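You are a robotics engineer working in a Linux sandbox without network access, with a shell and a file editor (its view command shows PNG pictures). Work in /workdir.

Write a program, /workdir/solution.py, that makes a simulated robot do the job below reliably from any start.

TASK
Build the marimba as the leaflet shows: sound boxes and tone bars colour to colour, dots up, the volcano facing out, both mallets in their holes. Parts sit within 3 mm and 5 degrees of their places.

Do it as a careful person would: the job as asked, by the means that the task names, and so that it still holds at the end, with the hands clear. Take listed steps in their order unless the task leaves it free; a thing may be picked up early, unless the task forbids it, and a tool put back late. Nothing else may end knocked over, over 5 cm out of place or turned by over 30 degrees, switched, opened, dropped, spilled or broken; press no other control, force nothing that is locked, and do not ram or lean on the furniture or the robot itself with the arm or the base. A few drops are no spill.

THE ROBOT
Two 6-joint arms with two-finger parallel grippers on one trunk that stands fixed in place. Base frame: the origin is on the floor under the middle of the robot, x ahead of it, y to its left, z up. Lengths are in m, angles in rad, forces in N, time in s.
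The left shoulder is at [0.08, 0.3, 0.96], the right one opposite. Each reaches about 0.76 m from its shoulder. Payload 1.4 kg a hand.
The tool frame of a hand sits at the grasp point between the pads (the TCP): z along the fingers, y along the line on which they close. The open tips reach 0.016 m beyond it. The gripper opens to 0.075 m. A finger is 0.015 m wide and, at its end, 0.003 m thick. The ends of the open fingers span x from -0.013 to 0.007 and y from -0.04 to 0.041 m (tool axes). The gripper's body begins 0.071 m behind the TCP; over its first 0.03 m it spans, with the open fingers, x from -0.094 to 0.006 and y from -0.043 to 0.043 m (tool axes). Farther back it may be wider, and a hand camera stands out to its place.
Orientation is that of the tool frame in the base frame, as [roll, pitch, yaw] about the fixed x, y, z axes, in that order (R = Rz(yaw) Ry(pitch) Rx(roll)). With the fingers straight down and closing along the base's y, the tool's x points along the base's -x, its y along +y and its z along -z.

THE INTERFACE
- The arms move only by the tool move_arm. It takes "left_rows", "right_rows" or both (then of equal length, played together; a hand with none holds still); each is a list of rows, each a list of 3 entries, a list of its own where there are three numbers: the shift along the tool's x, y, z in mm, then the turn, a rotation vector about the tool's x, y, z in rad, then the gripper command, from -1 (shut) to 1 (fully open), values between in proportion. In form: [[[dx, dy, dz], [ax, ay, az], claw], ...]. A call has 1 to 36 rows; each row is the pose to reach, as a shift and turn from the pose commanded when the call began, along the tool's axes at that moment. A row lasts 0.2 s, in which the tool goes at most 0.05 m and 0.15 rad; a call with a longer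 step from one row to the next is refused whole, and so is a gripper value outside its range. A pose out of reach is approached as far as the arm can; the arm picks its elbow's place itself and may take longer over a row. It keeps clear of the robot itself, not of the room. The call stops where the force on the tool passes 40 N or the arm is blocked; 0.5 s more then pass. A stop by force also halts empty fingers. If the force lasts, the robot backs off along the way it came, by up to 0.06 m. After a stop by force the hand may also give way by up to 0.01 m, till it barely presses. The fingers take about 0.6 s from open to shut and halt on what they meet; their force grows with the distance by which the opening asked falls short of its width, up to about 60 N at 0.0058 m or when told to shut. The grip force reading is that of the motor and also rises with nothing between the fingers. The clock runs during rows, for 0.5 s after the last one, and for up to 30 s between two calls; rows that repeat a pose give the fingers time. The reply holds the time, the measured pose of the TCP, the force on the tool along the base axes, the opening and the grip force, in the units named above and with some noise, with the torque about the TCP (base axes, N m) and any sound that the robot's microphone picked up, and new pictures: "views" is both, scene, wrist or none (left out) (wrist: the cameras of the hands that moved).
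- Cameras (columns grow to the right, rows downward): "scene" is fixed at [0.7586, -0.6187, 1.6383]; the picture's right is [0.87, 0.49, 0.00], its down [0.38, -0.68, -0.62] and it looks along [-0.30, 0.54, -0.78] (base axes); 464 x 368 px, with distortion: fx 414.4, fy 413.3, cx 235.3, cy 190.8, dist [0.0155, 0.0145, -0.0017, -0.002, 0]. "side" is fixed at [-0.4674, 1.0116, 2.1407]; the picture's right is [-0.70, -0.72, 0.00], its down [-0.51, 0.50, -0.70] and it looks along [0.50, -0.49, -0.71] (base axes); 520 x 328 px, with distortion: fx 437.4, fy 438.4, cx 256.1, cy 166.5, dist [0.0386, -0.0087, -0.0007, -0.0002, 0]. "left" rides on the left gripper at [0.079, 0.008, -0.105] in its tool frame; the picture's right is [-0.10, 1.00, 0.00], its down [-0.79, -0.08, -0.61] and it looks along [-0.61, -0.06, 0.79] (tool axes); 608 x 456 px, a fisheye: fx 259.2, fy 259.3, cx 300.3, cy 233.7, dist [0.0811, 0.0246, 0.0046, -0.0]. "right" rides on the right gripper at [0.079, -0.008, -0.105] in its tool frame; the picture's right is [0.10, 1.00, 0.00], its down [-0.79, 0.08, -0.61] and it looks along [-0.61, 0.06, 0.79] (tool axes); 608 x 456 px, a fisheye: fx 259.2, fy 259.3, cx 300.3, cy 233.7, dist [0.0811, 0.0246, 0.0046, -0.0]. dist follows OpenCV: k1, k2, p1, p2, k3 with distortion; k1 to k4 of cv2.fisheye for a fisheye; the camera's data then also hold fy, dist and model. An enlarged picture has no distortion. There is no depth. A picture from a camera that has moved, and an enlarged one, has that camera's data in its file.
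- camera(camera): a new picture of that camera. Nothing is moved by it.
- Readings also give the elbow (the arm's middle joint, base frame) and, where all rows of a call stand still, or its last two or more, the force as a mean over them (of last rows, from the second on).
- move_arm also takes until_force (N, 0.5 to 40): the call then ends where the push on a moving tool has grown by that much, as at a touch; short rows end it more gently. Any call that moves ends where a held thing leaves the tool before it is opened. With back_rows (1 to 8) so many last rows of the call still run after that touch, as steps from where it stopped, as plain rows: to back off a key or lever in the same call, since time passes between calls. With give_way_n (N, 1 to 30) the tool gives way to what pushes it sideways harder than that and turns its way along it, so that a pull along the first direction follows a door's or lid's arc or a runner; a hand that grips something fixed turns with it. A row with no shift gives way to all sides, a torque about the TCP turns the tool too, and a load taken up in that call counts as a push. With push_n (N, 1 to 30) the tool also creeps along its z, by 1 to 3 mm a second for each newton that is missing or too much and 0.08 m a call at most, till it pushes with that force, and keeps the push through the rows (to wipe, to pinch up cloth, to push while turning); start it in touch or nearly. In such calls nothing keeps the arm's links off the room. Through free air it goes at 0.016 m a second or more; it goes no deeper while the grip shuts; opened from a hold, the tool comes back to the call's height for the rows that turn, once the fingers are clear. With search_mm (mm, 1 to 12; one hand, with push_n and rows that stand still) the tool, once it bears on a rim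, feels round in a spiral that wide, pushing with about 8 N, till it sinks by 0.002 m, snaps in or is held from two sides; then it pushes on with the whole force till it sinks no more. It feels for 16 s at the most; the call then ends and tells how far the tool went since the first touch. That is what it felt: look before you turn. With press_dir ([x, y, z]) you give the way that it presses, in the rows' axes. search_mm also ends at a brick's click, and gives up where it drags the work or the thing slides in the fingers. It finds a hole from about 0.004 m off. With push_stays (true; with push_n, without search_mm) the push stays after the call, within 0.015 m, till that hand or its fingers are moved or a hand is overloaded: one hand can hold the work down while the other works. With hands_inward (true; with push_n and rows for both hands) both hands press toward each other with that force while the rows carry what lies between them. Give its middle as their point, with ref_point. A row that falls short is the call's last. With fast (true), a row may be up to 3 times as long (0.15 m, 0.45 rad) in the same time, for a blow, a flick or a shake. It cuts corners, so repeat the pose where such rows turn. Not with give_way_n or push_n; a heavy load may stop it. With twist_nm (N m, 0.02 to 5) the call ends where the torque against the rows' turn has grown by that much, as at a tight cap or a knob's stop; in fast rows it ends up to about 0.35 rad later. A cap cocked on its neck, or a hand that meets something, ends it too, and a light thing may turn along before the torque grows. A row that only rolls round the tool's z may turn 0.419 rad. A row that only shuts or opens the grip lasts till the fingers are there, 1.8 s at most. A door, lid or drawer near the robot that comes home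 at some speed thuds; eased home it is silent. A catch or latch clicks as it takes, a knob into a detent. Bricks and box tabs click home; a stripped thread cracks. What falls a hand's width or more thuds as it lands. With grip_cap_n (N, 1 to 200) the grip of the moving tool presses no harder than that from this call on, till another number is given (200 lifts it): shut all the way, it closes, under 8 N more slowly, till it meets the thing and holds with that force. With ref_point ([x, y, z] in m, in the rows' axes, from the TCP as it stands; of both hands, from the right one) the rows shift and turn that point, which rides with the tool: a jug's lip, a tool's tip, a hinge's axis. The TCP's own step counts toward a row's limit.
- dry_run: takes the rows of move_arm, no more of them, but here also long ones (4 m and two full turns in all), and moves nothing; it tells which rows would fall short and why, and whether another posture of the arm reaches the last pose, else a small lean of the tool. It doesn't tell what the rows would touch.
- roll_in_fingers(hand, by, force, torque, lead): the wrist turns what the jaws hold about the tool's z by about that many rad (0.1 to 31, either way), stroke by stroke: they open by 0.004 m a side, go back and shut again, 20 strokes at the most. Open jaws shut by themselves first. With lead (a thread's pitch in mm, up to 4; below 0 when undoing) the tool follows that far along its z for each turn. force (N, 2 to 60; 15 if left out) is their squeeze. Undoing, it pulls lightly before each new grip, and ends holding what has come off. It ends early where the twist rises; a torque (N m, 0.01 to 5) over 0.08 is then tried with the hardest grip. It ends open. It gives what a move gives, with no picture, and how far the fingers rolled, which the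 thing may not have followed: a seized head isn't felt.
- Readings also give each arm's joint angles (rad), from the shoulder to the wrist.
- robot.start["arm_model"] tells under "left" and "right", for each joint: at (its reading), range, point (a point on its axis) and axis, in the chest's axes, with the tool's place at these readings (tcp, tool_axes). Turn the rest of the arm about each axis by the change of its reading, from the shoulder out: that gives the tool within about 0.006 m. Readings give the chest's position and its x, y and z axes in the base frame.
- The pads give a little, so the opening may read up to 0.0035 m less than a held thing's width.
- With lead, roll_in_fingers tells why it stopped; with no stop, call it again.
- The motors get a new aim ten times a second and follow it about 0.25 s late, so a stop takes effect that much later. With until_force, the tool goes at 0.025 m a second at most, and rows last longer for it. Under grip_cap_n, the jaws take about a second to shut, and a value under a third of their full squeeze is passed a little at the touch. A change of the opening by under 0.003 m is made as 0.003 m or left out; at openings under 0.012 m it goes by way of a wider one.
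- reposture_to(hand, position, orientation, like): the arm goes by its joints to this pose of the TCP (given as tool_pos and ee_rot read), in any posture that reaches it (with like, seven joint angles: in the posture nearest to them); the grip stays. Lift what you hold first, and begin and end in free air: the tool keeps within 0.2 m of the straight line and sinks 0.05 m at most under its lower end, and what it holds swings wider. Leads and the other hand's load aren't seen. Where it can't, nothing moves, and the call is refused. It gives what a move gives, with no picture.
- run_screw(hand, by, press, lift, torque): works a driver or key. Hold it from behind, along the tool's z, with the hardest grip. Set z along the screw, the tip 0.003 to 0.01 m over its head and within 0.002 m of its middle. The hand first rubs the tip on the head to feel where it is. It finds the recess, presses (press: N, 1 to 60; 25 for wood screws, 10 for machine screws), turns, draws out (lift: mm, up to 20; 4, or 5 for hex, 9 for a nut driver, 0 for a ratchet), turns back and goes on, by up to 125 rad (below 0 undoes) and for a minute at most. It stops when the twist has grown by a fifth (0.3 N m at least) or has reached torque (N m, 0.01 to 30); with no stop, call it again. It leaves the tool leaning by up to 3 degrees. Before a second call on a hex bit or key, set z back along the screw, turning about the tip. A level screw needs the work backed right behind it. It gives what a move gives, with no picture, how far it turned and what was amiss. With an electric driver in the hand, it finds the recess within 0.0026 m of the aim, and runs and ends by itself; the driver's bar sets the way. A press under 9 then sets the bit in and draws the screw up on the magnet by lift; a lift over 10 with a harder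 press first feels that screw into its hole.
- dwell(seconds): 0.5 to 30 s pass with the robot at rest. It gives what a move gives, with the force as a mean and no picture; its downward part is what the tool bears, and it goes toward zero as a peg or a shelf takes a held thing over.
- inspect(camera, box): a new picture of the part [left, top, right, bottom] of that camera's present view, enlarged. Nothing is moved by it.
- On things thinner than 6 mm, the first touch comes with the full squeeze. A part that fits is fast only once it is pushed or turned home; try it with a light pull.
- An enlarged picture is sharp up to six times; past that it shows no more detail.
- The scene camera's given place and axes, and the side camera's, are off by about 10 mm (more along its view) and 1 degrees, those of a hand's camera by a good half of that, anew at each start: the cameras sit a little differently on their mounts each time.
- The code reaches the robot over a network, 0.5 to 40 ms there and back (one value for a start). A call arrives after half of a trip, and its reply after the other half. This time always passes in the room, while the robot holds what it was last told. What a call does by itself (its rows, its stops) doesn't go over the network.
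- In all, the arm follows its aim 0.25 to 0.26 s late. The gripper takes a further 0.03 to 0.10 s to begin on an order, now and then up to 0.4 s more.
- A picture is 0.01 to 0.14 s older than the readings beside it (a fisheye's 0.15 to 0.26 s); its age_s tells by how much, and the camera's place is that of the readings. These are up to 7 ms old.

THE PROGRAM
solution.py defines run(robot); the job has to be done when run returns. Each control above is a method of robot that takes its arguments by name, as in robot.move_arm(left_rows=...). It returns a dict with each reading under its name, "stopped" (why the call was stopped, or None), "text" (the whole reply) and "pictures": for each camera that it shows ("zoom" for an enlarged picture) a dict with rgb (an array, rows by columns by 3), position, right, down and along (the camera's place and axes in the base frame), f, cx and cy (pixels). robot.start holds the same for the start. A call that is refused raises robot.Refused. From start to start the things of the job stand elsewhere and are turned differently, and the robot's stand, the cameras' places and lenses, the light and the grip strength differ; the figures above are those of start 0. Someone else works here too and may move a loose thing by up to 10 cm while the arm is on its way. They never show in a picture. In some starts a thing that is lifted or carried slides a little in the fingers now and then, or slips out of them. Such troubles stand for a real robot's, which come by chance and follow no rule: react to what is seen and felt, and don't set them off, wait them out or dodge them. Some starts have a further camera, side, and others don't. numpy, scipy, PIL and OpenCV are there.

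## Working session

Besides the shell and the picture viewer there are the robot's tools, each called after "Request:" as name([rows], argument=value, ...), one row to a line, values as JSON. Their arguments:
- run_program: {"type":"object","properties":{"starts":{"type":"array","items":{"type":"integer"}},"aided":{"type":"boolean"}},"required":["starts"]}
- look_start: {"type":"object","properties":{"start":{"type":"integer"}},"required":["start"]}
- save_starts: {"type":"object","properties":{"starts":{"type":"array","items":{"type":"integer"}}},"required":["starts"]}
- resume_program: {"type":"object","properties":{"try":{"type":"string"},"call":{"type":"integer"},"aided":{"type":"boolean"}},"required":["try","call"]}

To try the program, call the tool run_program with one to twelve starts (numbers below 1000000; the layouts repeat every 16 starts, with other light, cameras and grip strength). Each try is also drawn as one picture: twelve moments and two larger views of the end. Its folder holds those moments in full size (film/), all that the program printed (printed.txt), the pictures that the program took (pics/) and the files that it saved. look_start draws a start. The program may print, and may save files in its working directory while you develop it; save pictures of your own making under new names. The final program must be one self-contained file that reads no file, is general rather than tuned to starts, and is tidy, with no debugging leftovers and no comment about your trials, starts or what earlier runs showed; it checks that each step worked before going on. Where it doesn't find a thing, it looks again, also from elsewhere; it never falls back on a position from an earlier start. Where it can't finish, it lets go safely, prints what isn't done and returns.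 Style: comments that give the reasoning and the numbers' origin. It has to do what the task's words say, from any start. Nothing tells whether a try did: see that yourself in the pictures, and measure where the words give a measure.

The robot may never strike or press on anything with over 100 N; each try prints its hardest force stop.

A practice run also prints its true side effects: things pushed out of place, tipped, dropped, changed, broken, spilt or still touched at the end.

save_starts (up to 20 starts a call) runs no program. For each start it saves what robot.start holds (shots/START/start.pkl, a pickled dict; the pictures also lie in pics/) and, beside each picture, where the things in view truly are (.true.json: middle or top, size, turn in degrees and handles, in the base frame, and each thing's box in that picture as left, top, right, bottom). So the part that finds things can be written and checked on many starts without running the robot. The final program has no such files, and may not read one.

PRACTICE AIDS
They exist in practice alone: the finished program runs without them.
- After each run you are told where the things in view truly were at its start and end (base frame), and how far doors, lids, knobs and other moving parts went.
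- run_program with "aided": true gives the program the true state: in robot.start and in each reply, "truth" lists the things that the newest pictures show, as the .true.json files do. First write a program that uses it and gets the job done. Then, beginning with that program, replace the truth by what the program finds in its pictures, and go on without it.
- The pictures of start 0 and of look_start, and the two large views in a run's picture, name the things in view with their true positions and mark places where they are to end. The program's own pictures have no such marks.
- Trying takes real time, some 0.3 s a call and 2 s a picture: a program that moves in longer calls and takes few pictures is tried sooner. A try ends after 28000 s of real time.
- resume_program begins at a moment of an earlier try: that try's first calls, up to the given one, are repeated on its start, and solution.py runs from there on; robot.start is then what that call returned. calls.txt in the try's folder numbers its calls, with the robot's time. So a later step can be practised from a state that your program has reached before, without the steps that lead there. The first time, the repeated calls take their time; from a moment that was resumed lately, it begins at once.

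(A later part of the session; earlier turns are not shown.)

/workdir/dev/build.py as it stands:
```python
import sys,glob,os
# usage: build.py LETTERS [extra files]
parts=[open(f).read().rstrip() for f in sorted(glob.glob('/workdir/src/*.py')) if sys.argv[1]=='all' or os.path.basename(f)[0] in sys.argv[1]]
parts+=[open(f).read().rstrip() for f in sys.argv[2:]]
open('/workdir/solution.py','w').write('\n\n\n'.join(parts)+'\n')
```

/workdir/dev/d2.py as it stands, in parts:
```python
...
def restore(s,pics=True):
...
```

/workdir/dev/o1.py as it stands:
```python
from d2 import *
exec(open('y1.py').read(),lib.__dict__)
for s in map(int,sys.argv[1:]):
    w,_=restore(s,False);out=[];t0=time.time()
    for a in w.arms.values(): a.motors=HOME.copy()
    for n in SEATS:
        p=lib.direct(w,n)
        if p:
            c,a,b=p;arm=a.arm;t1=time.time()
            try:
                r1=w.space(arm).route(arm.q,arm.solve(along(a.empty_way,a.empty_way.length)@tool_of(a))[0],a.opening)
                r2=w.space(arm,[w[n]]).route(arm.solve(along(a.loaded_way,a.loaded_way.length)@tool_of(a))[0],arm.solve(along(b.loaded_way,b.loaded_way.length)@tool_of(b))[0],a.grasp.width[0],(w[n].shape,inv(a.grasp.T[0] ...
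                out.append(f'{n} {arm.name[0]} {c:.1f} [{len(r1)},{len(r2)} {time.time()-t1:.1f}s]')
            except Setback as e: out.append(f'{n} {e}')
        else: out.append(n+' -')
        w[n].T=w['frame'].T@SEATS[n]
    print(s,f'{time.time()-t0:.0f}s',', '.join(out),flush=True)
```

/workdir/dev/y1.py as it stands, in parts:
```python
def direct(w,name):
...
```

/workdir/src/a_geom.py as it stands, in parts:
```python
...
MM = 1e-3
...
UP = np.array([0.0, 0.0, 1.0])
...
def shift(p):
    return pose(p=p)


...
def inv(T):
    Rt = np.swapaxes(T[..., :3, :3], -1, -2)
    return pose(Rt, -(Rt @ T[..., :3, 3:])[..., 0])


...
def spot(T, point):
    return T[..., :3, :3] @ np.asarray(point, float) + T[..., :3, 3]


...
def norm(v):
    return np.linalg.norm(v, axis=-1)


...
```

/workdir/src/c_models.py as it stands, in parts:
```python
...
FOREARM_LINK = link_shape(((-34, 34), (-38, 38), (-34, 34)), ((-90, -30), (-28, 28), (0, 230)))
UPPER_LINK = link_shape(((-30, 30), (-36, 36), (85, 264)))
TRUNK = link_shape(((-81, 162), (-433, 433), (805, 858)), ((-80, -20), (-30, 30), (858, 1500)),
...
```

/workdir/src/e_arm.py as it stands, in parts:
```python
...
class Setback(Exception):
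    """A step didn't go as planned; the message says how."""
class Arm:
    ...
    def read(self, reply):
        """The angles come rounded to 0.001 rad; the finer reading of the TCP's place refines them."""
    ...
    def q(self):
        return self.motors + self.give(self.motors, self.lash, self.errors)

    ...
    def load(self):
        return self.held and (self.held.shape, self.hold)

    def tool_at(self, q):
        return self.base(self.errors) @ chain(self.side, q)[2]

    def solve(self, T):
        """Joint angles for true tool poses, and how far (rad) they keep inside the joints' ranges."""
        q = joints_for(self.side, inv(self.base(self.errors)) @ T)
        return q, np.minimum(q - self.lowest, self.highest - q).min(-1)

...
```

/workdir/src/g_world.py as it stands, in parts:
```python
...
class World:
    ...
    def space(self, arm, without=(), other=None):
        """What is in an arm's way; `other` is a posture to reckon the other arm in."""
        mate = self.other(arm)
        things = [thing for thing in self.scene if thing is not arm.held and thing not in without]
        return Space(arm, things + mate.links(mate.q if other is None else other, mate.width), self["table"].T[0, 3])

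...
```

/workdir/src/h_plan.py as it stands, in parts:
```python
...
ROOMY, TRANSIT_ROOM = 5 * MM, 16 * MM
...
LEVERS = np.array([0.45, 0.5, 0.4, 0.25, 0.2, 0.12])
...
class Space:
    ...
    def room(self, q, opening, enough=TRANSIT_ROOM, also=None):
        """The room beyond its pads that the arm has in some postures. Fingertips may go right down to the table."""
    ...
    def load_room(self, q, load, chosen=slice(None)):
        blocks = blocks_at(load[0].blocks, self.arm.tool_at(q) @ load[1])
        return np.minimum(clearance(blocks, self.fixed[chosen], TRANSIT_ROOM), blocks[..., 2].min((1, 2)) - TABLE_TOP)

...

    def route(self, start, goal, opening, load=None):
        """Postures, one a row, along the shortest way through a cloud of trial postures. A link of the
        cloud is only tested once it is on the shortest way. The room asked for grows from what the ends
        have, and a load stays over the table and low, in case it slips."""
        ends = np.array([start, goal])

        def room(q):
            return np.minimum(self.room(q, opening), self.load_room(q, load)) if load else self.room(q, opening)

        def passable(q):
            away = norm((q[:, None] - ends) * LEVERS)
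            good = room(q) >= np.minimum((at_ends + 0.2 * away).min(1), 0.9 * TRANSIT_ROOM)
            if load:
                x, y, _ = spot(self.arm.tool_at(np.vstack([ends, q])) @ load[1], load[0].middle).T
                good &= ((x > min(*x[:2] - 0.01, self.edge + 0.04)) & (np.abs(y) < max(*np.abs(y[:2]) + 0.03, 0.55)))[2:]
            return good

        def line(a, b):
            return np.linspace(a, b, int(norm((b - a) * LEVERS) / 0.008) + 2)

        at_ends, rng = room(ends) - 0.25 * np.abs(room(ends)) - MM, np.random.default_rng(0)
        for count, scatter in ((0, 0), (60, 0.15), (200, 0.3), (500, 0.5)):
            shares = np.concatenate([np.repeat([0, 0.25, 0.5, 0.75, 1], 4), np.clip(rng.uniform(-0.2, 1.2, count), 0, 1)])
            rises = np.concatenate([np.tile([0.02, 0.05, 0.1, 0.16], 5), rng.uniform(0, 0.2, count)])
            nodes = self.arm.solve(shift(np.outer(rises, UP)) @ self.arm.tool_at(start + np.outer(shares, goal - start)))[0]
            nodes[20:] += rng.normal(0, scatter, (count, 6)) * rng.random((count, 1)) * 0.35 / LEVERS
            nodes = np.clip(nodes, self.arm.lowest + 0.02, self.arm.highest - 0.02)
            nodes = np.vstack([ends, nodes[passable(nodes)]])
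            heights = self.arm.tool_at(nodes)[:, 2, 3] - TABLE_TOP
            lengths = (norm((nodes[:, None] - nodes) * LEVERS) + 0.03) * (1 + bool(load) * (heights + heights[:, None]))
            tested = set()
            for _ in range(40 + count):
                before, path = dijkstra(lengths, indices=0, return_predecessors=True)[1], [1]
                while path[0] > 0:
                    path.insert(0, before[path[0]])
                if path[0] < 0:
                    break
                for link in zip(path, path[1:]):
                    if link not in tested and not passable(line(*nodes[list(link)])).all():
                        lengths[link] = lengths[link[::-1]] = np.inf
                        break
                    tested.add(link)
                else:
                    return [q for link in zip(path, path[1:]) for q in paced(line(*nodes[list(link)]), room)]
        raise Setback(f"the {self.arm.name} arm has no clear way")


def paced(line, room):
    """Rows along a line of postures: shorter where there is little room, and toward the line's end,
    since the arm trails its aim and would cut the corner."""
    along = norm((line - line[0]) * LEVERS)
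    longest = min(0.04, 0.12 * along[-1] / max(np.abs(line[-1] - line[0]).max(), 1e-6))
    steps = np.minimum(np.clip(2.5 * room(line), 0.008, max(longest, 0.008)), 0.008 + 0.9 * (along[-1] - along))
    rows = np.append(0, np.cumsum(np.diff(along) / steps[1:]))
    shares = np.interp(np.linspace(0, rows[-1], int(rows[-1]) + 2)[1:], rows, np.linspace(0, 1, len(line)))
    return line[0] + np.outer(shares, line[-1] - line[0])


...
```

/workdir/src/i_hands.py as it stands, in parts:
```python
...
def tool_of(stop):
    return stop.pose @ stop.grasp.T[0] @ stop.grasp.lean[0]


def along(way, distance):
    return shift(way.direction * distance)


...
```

```bash
cd /workdir/dev; export OMP_NUM_THREADS=1; cat > o2.py <<'EOF'
from d2 import *
exec(open('y1.py').read(),lib.__dict__)
w,_=restore(5,False)
for a in w.arms.values(): a.motors=HOME.copy()
n='green bar'
c,a,b=lib.direct(w,n);arm=a.arm;print(a.empty_way,a.loaded_way,b.loaded_way,b.empty_way)
sp=w.space(arm);q=arm.solve(along(a.empty_way,a.empty_way.length)@tool_of(a))[0]
print(q,sp.room(np.linspace(arm.q,q,30),a.opening)*1000)
sp=w.space(arm,[w[n]]);q0=arm.solve(along(a.loaded_way,a.loaded_way.length)@tool_of(a))[0];q1=arm.solve(along(b.loaded_way,b.loaded_way.length)@tool_of(b))[0];L=(w[n].shape,inv(a.grasp.T[0]))
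print(q0,q1,sp.room(np.linspace(q0,q1,30),.03)*1000,sp.load_room(np.linspace(q0,q1,30),L)*1000,sp.edge)
EOF
python o2.py
```

```text
Way(direction=array([-0.29, -0.58,  0.77]), length=np.float64(0.04), narrow=np.float64(0.025), cost=np.float64(0.0)) Way(direction=array([0., 0., 1.]), length=np.float64(0.02), narrow=np.float64(0.005), cost=np.float64(0.0)) Way(direction=array([0., 0., 1.]), length=np.float64(0.03), narrow=np.float64(0.005), cost=np.float64(0.16340951759428202)) Way(direction=array([-0.64,  0.01,  0.77]), length=np.float64(0.03), narrow=np.float64(0.03), cost=np.float64(0.13455473153951036))
[-0.79  0.47  2.17  0.78  0.92 -1.99] [16. 16. 16. 16. 16. 16. 16. 16. 16. 16. 16. 16. 16. 16. 16. 16. 16. 16. 16. 16. 16. 16. 16. 16. 16. 16. 16. 16. 16. 16.]
[-0.71  0.47  2.23  0.66  0.9  -1.88] [0.9  0.95 0.72 1.02 2.09 0.8 ] [ 16.    16.    16.    16.    16.    16.    16.    16.    16.    16.    16.    16.    16.    16.    16.    16.    16.    10.89  -2.84 -17.35 -10.97 -19.79 -22.51 -14.75
  -5.38   2.58   8.56   8.69   9.01   9.53] [ 16.    15.2    7.98  -4.61  -7.8   -9.87  -8.45  -3.45   0.25   1.32  -7.33  -5.99  -1.47   9.42  16.    16.    16.    13.72  -2.8  -22.48 -25.63 -19.36 -22.41 -20.24
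 -14.3   -7.53  -4.72  -7.91   4.78  13.5 ] 0.20000000000000007
```

```bash
cd /workdir; python - <<'EOF'
p='/workdir/src/h_plan.py';s=open(p).read()
i=s.index('    def route(');j=s.index('def paced')
s=s[:i]+'''    def route(self, start, goal, opening, load=None):
        """Postures, one a row, along the shortest way through a cloud of trial postures. A link of the
        cloud is only tested once it is on the shortest way, and where it fails, all that pass near fail too.
        The room asked for grows from what the ends have. A load stays low and over the table, in case it slips."""
        ends, rng = np.array([start, goal]), np.random.default_rng(0)

        def room(q):
            return np.minimum(self.room(q, opening), self.load_room(q, load)) if load else self.room(q, opening)

        def lack(q):
            asked = np.minimum((at_ends + 0.2 * norm((q[:, None] - ends) * LEVERS)).min(1), 0.9 * TRANSIT_ROOM)
            if not load:
                return asked - room(q)
            x, y, _ = spot(self.arm.tool_at(np.vstack([ends, q])) @ load[1], load[0].middle).T
            beyond = np.maximum(min(*x[:2] - 0.015, self.edge + 0.04) - x, np.abs(y) - max(*np.abs(y[:2]) + 0.03, 0.55))
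            return np.maximum(asked - room(q), beyond[2:])

        def line(a, b):
            return np.linspace(a, b, int(norm((b - a) * LEVERS) / 0.008) + 2)

        at_ends = room(ends) - 0.25 * np.abs(room(ends)) - MM
        for count, scatter in ((0, 0), (80, 0.15), (300, 0.3), (600, 0.5)):
            shares = np.concatenate([np.repeat(np.linspace(0, 1, 5), 6), np.clip(rng.uniform(-0.2, 1.2, count), 0, 1)])
            rises = np.concatenate([np.tile([0.02, 0.05, 0.09, 0.13, 0.17, 0.22], 5), rng.uniform(0, 0.25, count)])
            nodes = self.arm.solve(shift(np.outer(rises, UP)) @ self.arm.tool_at(start + np.outer(shares, goal - start)))[0]
            nodes[30:] += rng.normal(0, scatter, (count, 6)) * rng.random((count, 1)) * 0.35 / LEVERS
            nodes = np.clip(nodes, self.arm.lowest + 0.02, self.arm.highest - 0.02)
            nodes = np.vstack([ends, nodes[lack(nodes) <= 0]])
            heights, spans = self.arm.tool_at(nodes)[:, 2, 3] - TABLE_TOP, norm((nodes[:, None] - nodes) * LEVERS) + 1e-9
            lengths, tested = (spans + 0.03) * (1 + bool(load) * (heights + heights[:, None])), set()
            for _ in range(60 + count // 3):
                before, path = dijkstra(lengths, indices=0, return_predecessors=True)[1], [1]
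                while path[0] > 0:
                    path.insert(0, before[path[0]])
                if path[0] < 0:
                    break
                for link in zip(path, path[1:]):
                    points = line(*nodes[list(link)])
                    lacking = np.zeros(1) if link in tested else lack(points)
                    if lacking.max() > 0:
                        far = norm((nodes - points[lacking.argmax()]) * LEVERS)
                        share = np.clip((far[:, None] ** 2 - far ** 2 + spans ** 2) / (2 * spans), 0, spans)
                        passing = (far[:, None] ** 2 - share * (far[:, None] ** 2 - far ** 2 + spans ** 2) / spans + share ** 2)
                        lengths[passing < min(lacking.max() + 0.015, 0.7 * far[:2].min()) ** 2] = np.inf
                        lengths[link] = lengths[link[::-1]] = np.inf
                        break
                    tested.add(link)
                else:
                    return [q for link in zip(path, path[1:]) for q in paced(line(*nodes[list(link)]), room)]
        raise Setback(f"the {self.arm.name} arm has no clear way")


'''+s[j:]
open(p,'w').write(s)
EOF
cd dev; export OMP_NUM_THREADS=1; python o1.py 5 & python o1.py 15; wait
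```

```text
15 13s red box the left arm has no clear way, orange box l 1.6 [14,32 0.1s], yellow box -, green box -, teal box -, blue box -, purple box -, pink box the right arm has no clear way, panel -, red bar the left arm has no clear way, orange bar -, yellow bar l 0.9 [14,22 0.0s], green bar the right arm has no clear way, teal bar the left arm has no clear way, blue bar the right arm has no clear way, purple bar -, pink bar -, first mallet r 0.4 [16,24 0.0s], second mallet the left arm has no clear way
5 15s red box l 0.7 [26,28 0.1s], orange box the right arm has no clear way, yellow box -, green box l 1.1 [26,34 0.2s], teal box -, blue box -, purple box -, pink box -, panel the left arm has no clear way, red bar l 0.9 [14,20 0.1s], orange bar -, yellow bar l 0.9 [15,26 0.0s], green bar the right arm has no clear way, teal bar the left arm has no clear way, blue bar the right arm has no clear way, purple bar -, pink bar the left arm has no clear way, first mallet the right arm has no clear way, second mallet l 1.0 [24,27 0.1s]
```

```bash
cd /workdir/dev; export OMP_NUM_THREADS=1; cat >> o2.py <<'EOF'
for q in (q0,q1):
    Q=arm.solve(shift(np.outer([0,.02,.05,.09,.13],UP))@arm.tool_at(q))[0];print(Q,sp.room(Q,.03)*1000,sp.load_room(Q,L)*1000,spot(arm.tool_at(Q)@L[1],L[0].middle))
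try: print(len(w.space(arm).route(arm.q,q,a.opening)))
except Setback as e: print(e)
try: print(len(sp.route(q0,q1,.03,L)))
except Setback as e: print(e)
EOF
python o2.py | tail -24
```

```text
[-0.79  0.47  2.17  0.78  0.92 -1.99] [16. 16. 16. 16. 16. 16. 16. 16. 16. 16. 16. 16. 16. 16. 16. 16. 16. 16. 16. 16. 16. 16. 16. 16. 16. 16. 16. 16. 16. 16.]
[-0.71  0.47  2.23  0.66  0.9  -1.88] [0.9  0.95 0.72 1.02 2.09 0.8 ] [ 16.    16.    16.    16.    16.    16.    16.    16.    16.    16.    16.    16.    16.    16.    16.    16.    16.    10.89  -2.84 -17.35 -10.97 -19.79 -22.51 -14.75
  -5.38   2.58   8.56   8.69   9.01   9.53] [ 16.    15.2    7.98  -4.61  -7.8   -9.87  -8.45  -3.45   0.25   1.32  -7.33  -5.99  -1.47   9.42  16.    16.    16.    13.72  -2.8  -22.48 -25.63 -19.36 -22.41 -20.24
 -14.3   -7.53  -4.72  -7.91   4.78  13.5 ] 0.20000000000000007
[[-0.71  0.47  2.23  0.66  0.9  -1.88]
 [-0.71  0.41  2.21  0.74  0.9  -1.88]
 [-0.71  0.33  2.17  0.86  0.9  -1.88]
 [-0.71  0.24  2.1   1.02  0.9  -1.88]
 [-0.71  0.17  2.01  1.18  0.9  -1.88]] [16. 16. 16. 16. 16.] [16. 16. 16. 16. 16.] [[ 0.34 -0.39  0.77]
 [ 0.34 -0.39  0.79]
 [ 0.34 -0.39  0.82]
 [ 0.34 -0.39  0.86]
 [ 0.34 -0.39  0.9 ]]
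[[0.9  0.95 0.72 1.02 2.09 0.8 ]
 [0.9  0.99 0.56 1.13 2.09 0.8 ]
 [0.9  1.09 0.24 1.35 2.09 0.8 ]
 [0.9  1.03 0.24 1.42 2.09 0.8 ]
 [0.9  0.97 0.24 1.47 2.09 0.8 ]] [ 9.53  9.54 10.03  9.62  9.47] [13.5 16.  16.  16.  16. ] [[0.49 0.12 0.92]
 [0.49 0.12 0.94]
 [0.49 0.11 0.97]
 [0.48 0.1  1.  ]
 [0.47 0.08 1.02]]
the right arm has no clear way
the right arm has no clear way
```

```bash
cd /workdir/dev; export OMP_NUM_THREADS=1; sed -i 's/(-36, 36), (85, 264)))/(-36, 36), (125, 264)))/' ../src/c_models.py; python o1.py 5 10 & python o1.py 15 7; wait
```

```text
15 4s red box l 0.5 [26,26 0.0s], orange box l 1.4 [14,33 0.0s], yellow box -, green box -, teal box -, blue box -, purple box -, pink box r 0.5 [27,18 0.0s], panel -, red bar l 0.7 [16,20 0.0s], orange bar -, yellow bar l 0.9 [14,22 0.0s], green bar r 2.5 [18,32 0.0s], teal bar l 0.9 [13,24 0.0s], blue bar r 0.9 [18,17 0.0s], purple bar -, pink bar -, first mallet r 0.5 [30,21 0.1s], second mallet l 1.0 [17,40 0.1s]
5 4s red box l 0.7 [26,21 0.1s], orange box r 1.7 [32,24 0.1s], yellow box -, green box l 1.0 [26,27 0.0s], teal box -, blue box -, purple box -, pink box -, panel l 0.7 [17,33 0.2s], red bar l 0.8 [14,18 0.0s], orange bar -, yellow bar l 0.9 [15,26 0.0s], green bar r 1.1 [18,34 0.0s], teal bar l 0.9 [13,26 0.0s], blue bar r 1.0 [18,19 0.0s], purple bar -, pink bar l 1.2 [19,30 0.1s], first mallet r 0.4 [27,24 0.0s], second mallet l 1.0 [24,28 0.0s]
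10 1s red box -, orange box l 0.6 [24,23 0.0s], yellow box -, green box -, teal box -, blue box -, purple box -, pink box -, panel -, red bar l 0.7 [19,19 0.0s], orange bar -, yellow bar l 0.9 [16,27 0.0s], green bar -, teal bar l 1.3 [18,30 0.0s], blue bar -, purple bar r 0.9 [17,25 0.0s], pink bar -, first mallet r 0.4 [13,31 0.0s], second mallet l 0.9 [30,29 0.1s]
7 3s red box r 1.9 [19,37 0.2s], orange box l 0.5 [24,21 0.0s], yellow box r 2.3 [28,23 0.0s], green box -, teal box -, blue box l 0.5 [31,15 0.0s], purple box -, pink box r 0.4 [27,15 0.0s], panel l 0.6 [16,23 0.0s], red bar l 0.7 [17,26 0.0s], orange bar r 1.0 [18,30 0.0s], yellow bar l 0.8 [13,26 0.0s], green bar r 1.1 [17,21 0.0s], teal bar -, blue bar r 1.2 [17,18 0.0s], purple bar -, pink bar l 1.3 [17,31 0.2s], first mallet r 0.8 [26,32 0.1s], second mallet r 0.4 [27,12 0.0s]
```

```bash
cd /workdir; python dev/build.py all dev/dbg.py dev/y1.py
```

```text
(no output)
```

Request:
run_program(starts=[5,7])

```text
start 5: the program crashed; ended at 0 s after 0 calls; force stops 0; side effects: none; picture: runs/011_start5/film.png
truly, at the start (base frame, m): marimba frame middle [0.487, 0.074, 0.82], turned -91.0 degrees; red sound box middle [0.275, -0.015, 0.808], turned -90.0 degrees; red dotted tone bar middle [0.455, 0.443, 0.746], turned 4.0 degrees; orange sound box middle [0.359, 0.101, 0.773], turned -154.0 degrees; orange dotted tone bar middle [0.432, -0.324, 0.746], turned 7.0 degrees; yellow sound box middle [0.193, -0.02, 0.768], turned 83.0 degrees; yellow dotted tone bar middle [0.26, 0.446, 0.746], turned -4.0 degrees; green sound box middle [0.275, 0.235, 0.797], turned -90.0 degrees; green dotted tone bar middle [0.338, -0.395, 0.746], turned -26.0 degrees; teal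 sound box middle [0.205, 0.058, 0.754], turned -96.0 degrees; teal dotted tone bar middle [0.391, 0.453, 0.746], turned -3.0 degrees; blue sound box middle [0.333, -0.224, 0.754], turned 50.0 degrees; blue dotted tone bar middle [0.535, -0.318, 0.746], turned -164.0 degrees; purple sound box middle [0.342, 0.154, 0.754], turned 83.0 degrees; purple dotted tone bar middle [0.235, -0.272, 0.746], turned -10.0 degrees; pink sound box middle [0.215, 0.234, 0.754], turned -124.0 degrees
truly, at the end (base frame, m): marimba frame middle [0.487, 0.074, 0.82], turned -91.0 degrees; red sound box middle [0.275, -0.015, 0.808], turned -90.0 degrees; red dotted tone bar middle [0.455, 0.443, 0.746], turned 4.0 degrees; orange sound box middle [0.359, 0.101, 0.773], turned -154.0 degrees; orange dotted tone bar middle [0.432, -0.324, 0.746], turned 7.0 degrees; yellow sound box middle [0.193, -0.02, 0.768], turned 83.0 degrees; yellow dotted tone bar middle [0.26, 0.446, 0.746], turned -4.0 degrees; green sound box middle [0.275, 0.235, 0.797], turned -90.0 degrees; green dotted tone bar middle [0.338, -0.395, 0.746], turned -26.0 degrees; teal sound box middle [0.205, 0.058, 0.754], turned -96.0 degrees; teal dotted tone bar middle [0.391, 0.453, 0.746], turned -3.0 degrees; blue sound box middle [0.333, -0.224, 0.754], turned 50.0 degrees; blue dotted tone bar middle [0.535, -0.318, 0.746], turned -164.0 degrees; purple sound box middle [0.342, 0.154, 0.754], turned 83.0 degrees; purple dotted tone bar middle [0.235, -0.272, 0.746], turned -10.0 degrees; pink sound box middle [0.215, 0.234, 0.754], turned -124.0 degrees
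Traceback (most recent call last):
  File "solution.py", line 2118, in run
    w=begin(robot);done=0
  File "solution.py", line 2099, in begin
    if a.tool[2,3]<1.0: a.glide(shift((1.02-a.tool[2,3])*UP)@a.tool,.03)
                        ~~~~~~~^^^^^^^^^^^^^^^^^^^^^^^^^^^^^^^^^^^^^^^^^
  File "solution.py", line 1047, in glide
    raise Setback(f"the {self.name} arm doesn't reach that far")
<run_path>.Setback: the left arm doesn't reach that far

start 7: the program ran to its end; ended at 337 s after 256 calls; force stops 0; side effects: none; picture: runs/011_start7/film.png
truly, at the start (base frame, m): marimba frame middle [0.418, 0.009, 0.82], turned -90.0 degrees; red sound box middle [0.339, -0.261, 0.754], turned -48.0 degrees; red dotted tone bar middle [0.408, 0.37, 0.746], turned -1.0 degrees; orange sound box middle [0.216, 0.071, 0.804], turned -90.0 degrees; orange dotted tone bar middle [0.391, -0.477, 0.746], turned 29.0 degrees; yellow sound box middle [0.304, -0.096, 0.768], turned -76.0 degrees; yellow dotted tone bar middle [0.255, 0.413, 0.746], turned 1.0 degrees; green sound box middle [0.29, 0.241, 0.754], turned -90.0 degrees; green dotted tone bar middle [0.286, -0.344, 0.746], turned 14.0 degrees; teal sound box middle [0.287, -0.014, 0.754], turned -59.0 degrees; teal dotted tone bar middle [0.672, 0.114, 0.746], turned -4.0 degrees; blue sound box middle [0.216, -0.129, 0.79], turned -90.0 degrees; blue dotted tone bar middle [0.478, -0.3, 0.746], turned -125.0 degrees; purple sound box middle [0.334, 0.325, 0.754], turned -38.0 degrees; purple dotted tone bar middle [0.199, -0.358, 0.746], turned 14.0 degrees; pink sound box middle [0.216, -0.029, 0.783], turned -90.0 degrees
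truly, at the end (base frame, m): marimba frame middle [0.418, 0.009, 0.82], turned -90.0 degrees; red sound box middle [0.419, 0.18, 0.818], turned 89.0 degrees; red dotted tone bar middle [0.419, 0.182, 0.89], turned 90.0 degrees; orange sound box middle [0.216, 0.071, 0.804], turned -90.0 degrees; orange dotted tone bar middle [0.391, -0.477, 0.746], turned 29.0 degrees; yellow sound box middle [0.304, -0.096, 0.768], turned -76.0 degrees; yellow dotted tone bar middle [0.255, 0.413, 0.746], turned 1.0 degrees; green sound box middle [0.29, 0.241, 0.754], turned -90.0 degrees; green dotted tone bar middle [0.419, 0.042, 0.89], turned 90.0 degrees; teal sound box middle [0.287, -0.014, 0.754], turned -59.0 degrees; teal dotted tone bar middle [0.672, 0.114, 0.746], turned -4.0 degrees; blue sound box middle [0.217, -0.129, 0.79], turned -90.0 degrees; blue dotted tone bar middle [0.478, -0.3, 0.746], turned -125.0 degrees; purple sound box middle [0.334, 0.325, 0.754], turned -38.0 degrees; purple dotted tone bar middle [0.199, -0.358, 0.746], turned 14.0 degrees; pink sound box middle [0.216, -0.029, 0.783], turned -90.0 degrees
5 ['[85 t144 r277] no plan green box', '[85 t144 r277] no plan purple box', '[184 t260 r537] no plan purple bar', "[256 t337 r707] SETBACK the second mallet isn't where it was put"] [256 t337 r707] checkpoint second mallet
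```

```bash
cd /workdir; cut -c1-230 runs/011_start7/log.txt; ls runs/011_start7
```

```text
[52 t73 r163] checkpoint stock
[52 t73 r163] PLAN red box right 1.9 Way(direction=array([ 0.4, -0.5,  0.8]), length=np.float64(0.035), narrow=np.float64(0.005), cost=np.float64(0.0)) Way(direction=array([0., 0., 1.]), length=np.float64(0.105), narrow=np.float64
[54 t108 r195] look r 1 eye [ 0.2  0.3 -0.5 -0.4 -1.   1.1] frame 0.72/227 0.1; rack 0.28/85 0.6; green bar 0.43/202 0.8; purple bar 0.46/106 1.1
[56 t110 r199] look r 1 eye [-0.5  0.2 -0.6 -0.3  1.5  0.5] frame 0.66/202 0.4; rack 0.28/87 0.6; green bar 0.42/220 0.3; purple bar 0.32/88 0.4
[60 t114 r204] reached red box miss 2.4 room 5.0 open 64 off(tool) [ 1.8 -1.   0.9] q [-0.25, 1.09, 1.36, 1.31, 1.21, 0.47]
[61 t115 r206] closed 45.2/46.0
[63 t116 r212] look r 1 eye [ 0.3  0.3 -0.1  0.2 -1.4  0.1] frame 0.67/219 0.3; rack 0.34/97 0.6; red box 0.88/203 1.0; green bar 0.43/211 0.2; purple bar 0.44/95 0.4
[66 t126 r233] look r 1 eye [-0.1 -0.3  1.5  2.4 -1.8 -1.3] frame 0.89/493 0.2; rack 0.43/33 1.2; red box 0.79/143 0.3
[69 t128 r240] look r 2 eye [-0.6  0.1 -3.  -6.7  4.3  0.4] frame 0.83/847 0.1; rack 0.46/94 1.1; red box 0.63/191 0.6; stand 0.48/38 0.1
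[72 t131 r246] lined miss 0.6 moved 10.0
[74 t131 r250] look r 2 eye [ 0.4  0.8  2.1  6.2 -5.   0.2] frame 0.77/884 0.3; rack 0.50/85 0.4; red box 0.82/185 0.6
[77 t135 r255] lined miss 0.7 moved 0.2
[78 t136 r257] stroke short [  0.    5.4 -11.4   1.1  -0.   -0. ]
[81 t139 r268] look r 2 eye [ 0.1  1.1  0.8  2.6 -1.3  1.1] frame 0.61/608 0.2; red box 0.53/77 0.5; stand 0.47/36 0.1
[81 t139 r268] lowered [-1.1 -0.7  1.1] zmax 1.1
[85 t144 r277] look r 2 eye [ 0.4  0.3  0.7  1.4 -2.6 -0.3] frame 0.84/686 0.0; rack 0.16/51 0.2; stand 0.50/37 0.1
[85 t144 r277] DONE red box [ 0.1 -0.9  0.4]
[85 t144 r277] checkpoint red box
[85 t144 r277] no plan green box
[85 t144 r277] no plan purple box
[85 t144 r278] PLAN panel left 0.7 Way(direction=array([0. , 0.2, 1. ]), length=np.float64(0.04), narrow=np.float64(0.03), cost=np.float64(0.0)) Way(direction=array([0., 0., 1.]), length=np.float64(0.05), narrow=np.float64(0.025),
[88 t157 r295] look l 1 eye [ 0.7 -0.9 -0.7 -3.1  2.   0.1] frame 0.30/48 0.1; pink bar 0.49/76 1.1; yellow bar 0.35/38 1.9; red bar 0.54/233 1.5
[91 t161 r300] reached panel miss 1.0 room 5.0 open 20 off(tool) [ 0.3 -0.3  0.9] q [-0.07, 0.69, 1.61, 0.89, 1.39, -1.74]
[92 t162 r302] closed 7.1/8.0
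[94 t164 r306] look l 1 eye [ 1.3  0.1 -0.3  0.8 -4.3 -1.4] frame 0.41/67 0.1; pink bar 0.50/65 0.6; yellow bar 0.33/26 0.6; red bar 0.51/221 0.4; panel 0.68/129 0.8
[96 t169 r321] look l 1 eye [-0.6  0.2  0.   0.3  2.3  0.3] frame 0.86/391 0.1; rack 0.34/92 1.0; panel 0.82/143 0.0
[100 t171 r329] look l 3 eye [-0.1  0.   0.1 -0.9 -0.7  0.7] frame 0.80/1135 0.3; rack 0.37/156 0.2; panel 0.73/391 0.1
[103 t175 r336] lined miss 0.4 moved 1.4
[104 t176 r338] stroke short [ 0.  -1.2  0.   0.4 -0.  -0. ]
[108 t178 r346] look l 3 eye [ 0.  -0.1  0.1 -1.5 -0.7  0.6] frame 0.79/995 0.2; rack 0.32/170 0.1; panel 0.87/286 0.2
[108 t178 r346] lowered [-1.4 -0.1 -1.4] zmax -1.0
[113 t182 r359] look l 3 eye [-0.  -0.2 -0.3 -1.5 -1.  -1.1] frame 0.83/1118 0.2; rack 0.28/181 0.1
[113 t182 r359] DONE panel [0.7 0.1 2.7]
[113 t182 r359] checkpoint panel
[113 t182 r359] PLAN red bar left 0.7 Way(direction=array([-0. ,  0.3,  0.9]), length=np.float64(0.03), narrow=np.float64(0.005), cost=np.float64(0.0)) Way(direction=array([0., 0., 1.]), length=np.float64(0.035), narrow=np.float64
[115 t189 r369] look l 1 eye [-0.5 -1.1 -0.2 -1.9  4.  -0.5] purple box 0.49/102 1.3; yellow bar 0.39/71 1.0
[117 t190 r373] look l 1 eye [-0.5 -0.2  0.2  0.2  2.7  0.4] purple box 0.42/87 0.7; pink bar 0.50/140 0.1; yellow bar 0.41/59 0.5
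[121 t195 r378] reached red bar miss 3.6 room 5.0 open 48 off(tool) [-0.4 -3.4  0.7] q [-0.25, 0.65, 1.92, 0.69, 1.23, -1.85]
[122 t196 r379] closed 29.1/30.0
[124 t197 r386] look l 1 eye [ 1.2  0.2  0.2  1.6 -5.1  0. ] frame 0.53/28 0.0; yellow bar 0.44/68 0.6; red bar 0.93/215 0.6; stand 0.53/122 0.1
[126 t203 r398] look l 1 eye [-0.1  0.2  0.1  0.3  0.3 -1.9] frame 0.83/331 0.5; red bar 0.89/191 0.1
[130 t204 r406] look l 3 eye [-0.3  0.1  0.2 -0.9  0.9  1.9] frame 0.84/1176 0.4; red bar 0.78/435 0.5
[133 t208 r412] lined miss 1.5 moved 1.4
[134 t210 r415] stroke short [-0.  -1.5  0.2  0.4  0.   0. ]
[138 t211 r423] look l 3 eye [ 0.2  0.1 -0.1 -0.9 -1.1 -0.5] frame 0.83/1167 0.1; red bar 0.76/429 0.5
[138 t211 r423] lowered [-0.8 -1.1  0.1] zmax 0.2
[143 t214 r434] look l 3 eye [ 0.2 -0.2 -0.  -2.3 -1.7  0.8] frame 0.86/1197 0.2
[143 t214 r434] DONE red bar [-0.9 -0.7  1.9]
[143 t214 r434] checkpoint red bar
[143 t214 r434] PLAN green bar right 0.9 Way(direction=array([-0.1,  0.3,  0.9]), length=np.float64(0.13), narrow=np.float64(0.065), cost=np.float64(0.003131891799669452)) Way(direction=array([0., 0., 1.]), length=np.float64(0.035
[146 t224 r447] look r 1 eye [-0.5 -0.2 -0.4 -0.5  5.1 -1. ] frame 0.76/92 0.2
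[148 t228 r454] look r 1 eye [-0.3  0.  -0.5  1.3  3.   0.2] purple bar 0.33/159 0.2
[150 t231 r457] reached green bar miss 1.2 room 5.0 open 48 off(tool) [ 0.6  1.  -0. ] q [-0.03, 0.21, 2.64, 0.21, 1.9, 1.28]
[151 t232 r458] closed 29.1/30.0
[153 t234 r466] look r 1 eye [ 0.   0.1 -0.2  0.   0.1  0.6] frame 0.81/95 0.1; green bar 0.90/171 0.5
[155 t240 r479] look r 1 eye [ 0.2 -0.5  0.8  0.5  1.7  0.3] frame 0.84/302 0.2; red box 0.37/54; green bar 0.91/156 0.3
[159 t242 r487] look r 3 eye [-0.4 -0.6  0.  -3.2  3.5  0.8] frame 0.81/938 0.3; red box 0.34/91; green bar 0.73/356 0.4
[162 t246 r494] lined miss 2.0 moved 2.7
[165 t246 r499] look r 3 eye [ 0.5  0.3  0.5  3.4 -2.6 -0.8] frame 0.81/942 0.3; red box 0.34/90; green bar 0.75/344 0.3
[168 t250 r506] lined miss 0.8 moved 4.1
[171 t250 r511] look r 3 eye [ 0.  -0.1  0.1  0.5 -0.3  0.7] frame 0.81/948 0.0; red box 0.37/94; green bar 0.79/346 0.1
[174 t254 r518] lined miss 0.8 moved 6.1
[175 t256 r520] stroke short [ 0.  -6.1 -3.1  1.6  0.  -0.1]
[179 t257 r527] look r 3 eye [ 0.1 -0.   0.6  2.3 -0.9 -0. ] frame 0.79/920 0.1; rack 0.49/81 0.1; red box 0.37/79; green bar 0.75/337 0.0
[179 t257 r527] lowered [ 1.1 -1.   0.2] zmax 0.5
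[184 t260 r537] look r 3 eye [ 0.2  0.   0.2  1.3 -0.9 -0.1] frame 0.80/938 0.1; rack 0.51/84 0.1; red box 0.39/97
[184 t260 r537] DONE green bar [ 1.1 -0.9  1.9]
[184 t260 r537] checkpoint green bar
[184 t260 r537] no plan purple bar
[184 t260 r538] PLAN first mallet right 1.0 Way(direction=array([0., 0., 1.]), length=np.float64(0.05), narrow=np.float64(0.035), cost=np.float64(0.2082982061339898)) Way(direction=array([0., 0., 1.]), length=np.float64(0.045), na
[186 t266 r545] look r 1 eye [ 0.4  0.   0.1 -0.2 -2.2 -0.3] frame 0.60/312 0.5; red box 0.09/26; red bar 0.53/44
[188 t270 r550] reached first mallet miss 1.4 room 5.0 open 37 off(tool) [ 0.5 -1.2  0.1] q [1.46, 0.64, 1.33, 0.55, 2.24, 0.71]
[189 t270 r551] closed 24.5/25.0
[191 t272 r557] look r 1 eye [ 0.1  0.6  0.5  3.5 -0.5 -0.2] frame 0.61/318 0.3; red bar 0.45/44; first mallet 0.88/70 0.3
[193 t280 r572] look r 1 eye [ 0.2  0.   0.3  1.8 -2.5  0.3] frame 0.85/451 0.2; first mallet 0.95/95 0.1
[197 t281 r578] look r 3 eye [ 0.1 -0.2  0.2  0.8 -1.4 -0.5] frame 0.82/1031 0.3; first mallet 0.89/146 0.5; teal box 0.38/30 0.4
[200 t285 r585] lined miss 3.2 moved 2.7
[203 t285 r590] look r 3 eye [ 0.  -0.2 -0.2 -0.7  0.4 -0.5] frame 0.82/1043 0.2; first mallet 0.87/148 0.0; teal box 0.44/29 0.2
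[206 t288 r596] lined miss 2.8 moved 4.6
[209 t288 r600] look r 3 eye [-0.  -0.1 -0.1  0.2  0.3 -0.5] frame 0.83/1044 0.0; first mallet 0.85/139 0.1; teal box 0.38/32 0.1
[210 t290 r603] lined miss 0.5 moved 1.3
[211 t292 r606] stroke short [-0.1 -2.6 -1.3 -0.6 -0.   0.1]
[215 t293 r614] look r 3 eye [-0.1 -0.1 -0.3 -0.2  1.2 -0.5] frame 0.81/991 0.1; first mallet 0.88/121 0.9
[215 t293 r614] lowered [ 0.9 -0.6 -5.5] zmax -5.5
[220 t297 r624] look r 3 eye [ 0.2  0.2  0.3  1.5 -1.7  0.1] frame 0.83/1050 0.2; red bar 0.54/64
[220 t297 r624] DONE first mallet [ 0.5  0.4 -0. ]
[220 t297 r624] checkpoint first mallet
[220 t297 r624] PLAN second mallet right 0.4 Way(direction=array([ 0.4, -0.2,  0.9]), length=np.float64(0.09), narrow=np.float64(0.035), cost=np.float64(0.0)) Way(direction=array([0., 0., 1.]), length=np.float64(0.045), narrow=np.
[222 t303 r633] look r 1 eye [-0.  -0.1 -0.1 -1.6 -1.7  0.8] frame 0.83/298 0.3; rack 0.42/162 0.4
[224 t305 r637] look r 1 eye [ 0.3  0.   0.  -0.4 -0.9 -1.6] frame 0.80/262 0.1; second mallet 0.30/40 0.2
[227 t309 r641] reached second mallet miss 0.5 room 5.0 open 20 off(tool) [-0.2 -0.2 -0.3] q [0.05, 0.29, 2.22, 1.09, 1.3, 0.51]
[228 t310 r642] closed 6.6/8.0
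[230 t312 r648] look r 1 eye [ 0.3  0.1 -0.1  0.3 -2.6 -0.5] frame 0.83/243 0.1; rack 0.44/144 0.1; second mallet 0.43/33 0.5
[233 t321 r664] look r 1 eye [ 0.1 -0.1  0.1  0.3 -1.2 -0.1] frame 0.88/159 0.2; purple bar 0.47/87 0.2; first mallet 0.02/55; second mallet 0.75/27 0.0
[237 t322 r670] look r 3 eye [-0.1 -0.3 -0.1 -1.3  0.8  0.4] frame 0.81/787 0.3; purple bar 0.51/88 0.3; first mallet 0.20/151; second mallet 0.79/100 0.5
[240 t326 r675] lined miss 0.8 moved 2.8
[243 t326 r680] look r 3 eye [ 0.1 -0.  -0.1  0.9 -1.2  0.6] frame 0.81/776 0.0; purple bar 0.49/86 0.2; first mallet 0.21/151; second mallet 0.80/96 0.1
[246 t330 r685] lined miss 0.7 moved 0.0
[247 t331 r688] stroke short [-0.  -2.5 -0.9  0.4 -0.3  0.1]
[251 t333 r696] look r 3 eye [-0.   0.  -0.   0.1 -0.3  0.6] frame 0.81/750 0.0; purple bar 0.50/93 0.2; first mallet 0.20/142; second mallet 0.82/77 0.2
[251 t333 r696] lowered [ 1.3 -0.6 -1.7] zmax -1.7
[256 t337 r707] look r 3 eye [ 0.   0.  -0.3  2.8 -0.6 -0.6] frame 0.81/857 0.0; green bar 0.44/29; purple bar 0.46/85 0.3; first mallet 0.24/147; second mallet 0.35/92 1.0
[256 t337 r707] SETBACK the second mallet isn't where it was put
[256 t337 r707] checkpoint second mallet
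calls.txt
ck
film
film.png
log.txt
looks
moves.pkl
pics
printed.txt
solution.py
```

View /workdir/runs/011_start7/film.png

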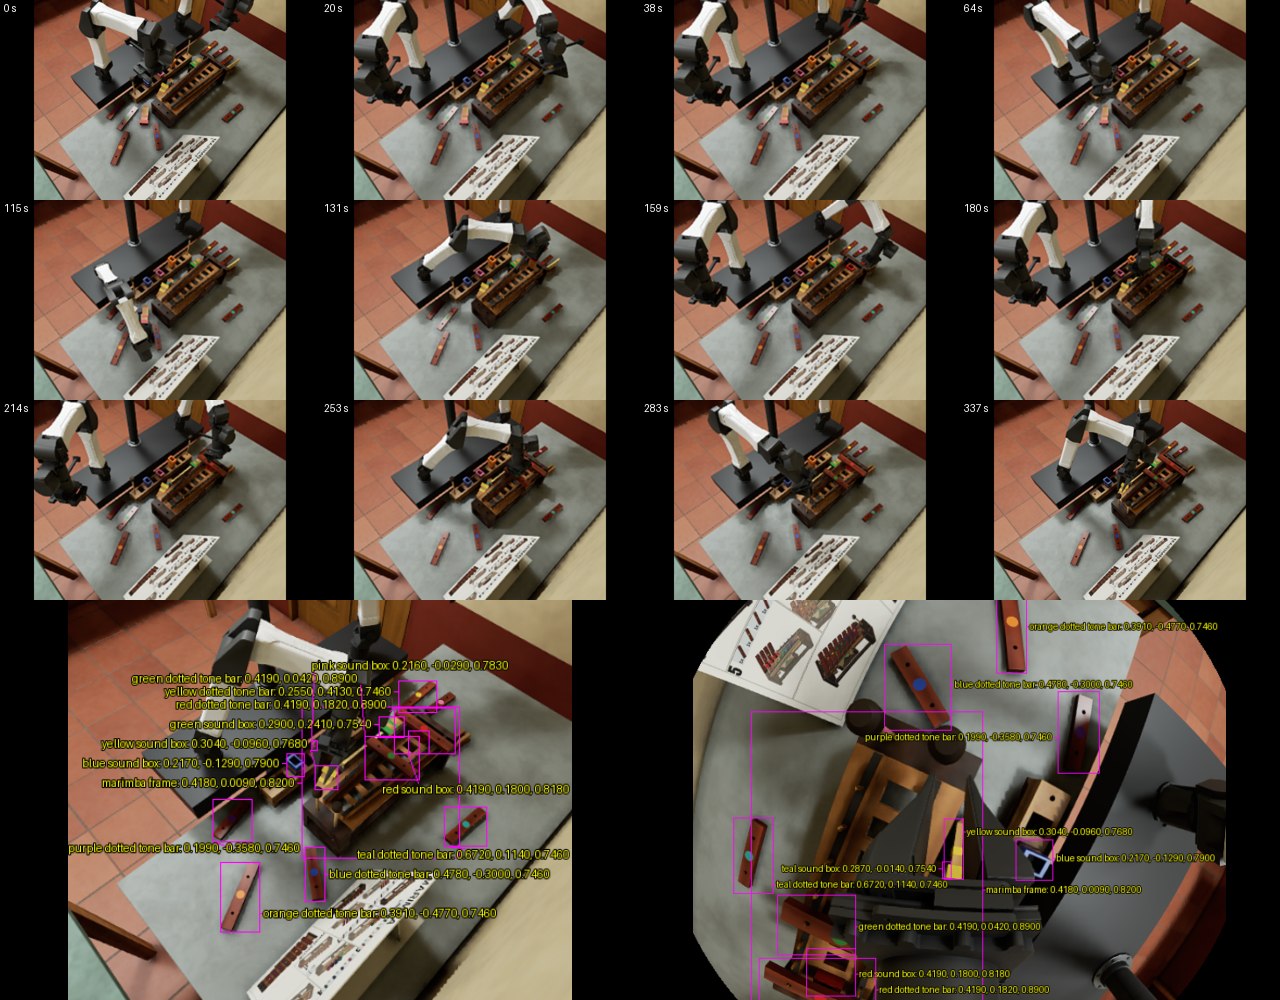

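```bash
cd /workdir/runs/011_start7/looks; python - <<'EOF'
import cv2,numpy as np
a=[cv2.imread(f'{n:04d}.jpg') for n in (63,222,148,184,256)]
W=1824
rows=[np.hstack(a[:3])]+[np.pad(i,((0,0),(0,W-i.shape[1]),(0,0))) for i in a[3:]]
cv2.imwrite('/workdir/v/a.png',np.vstack(rows))
EOF
```

```text
(no output)
```

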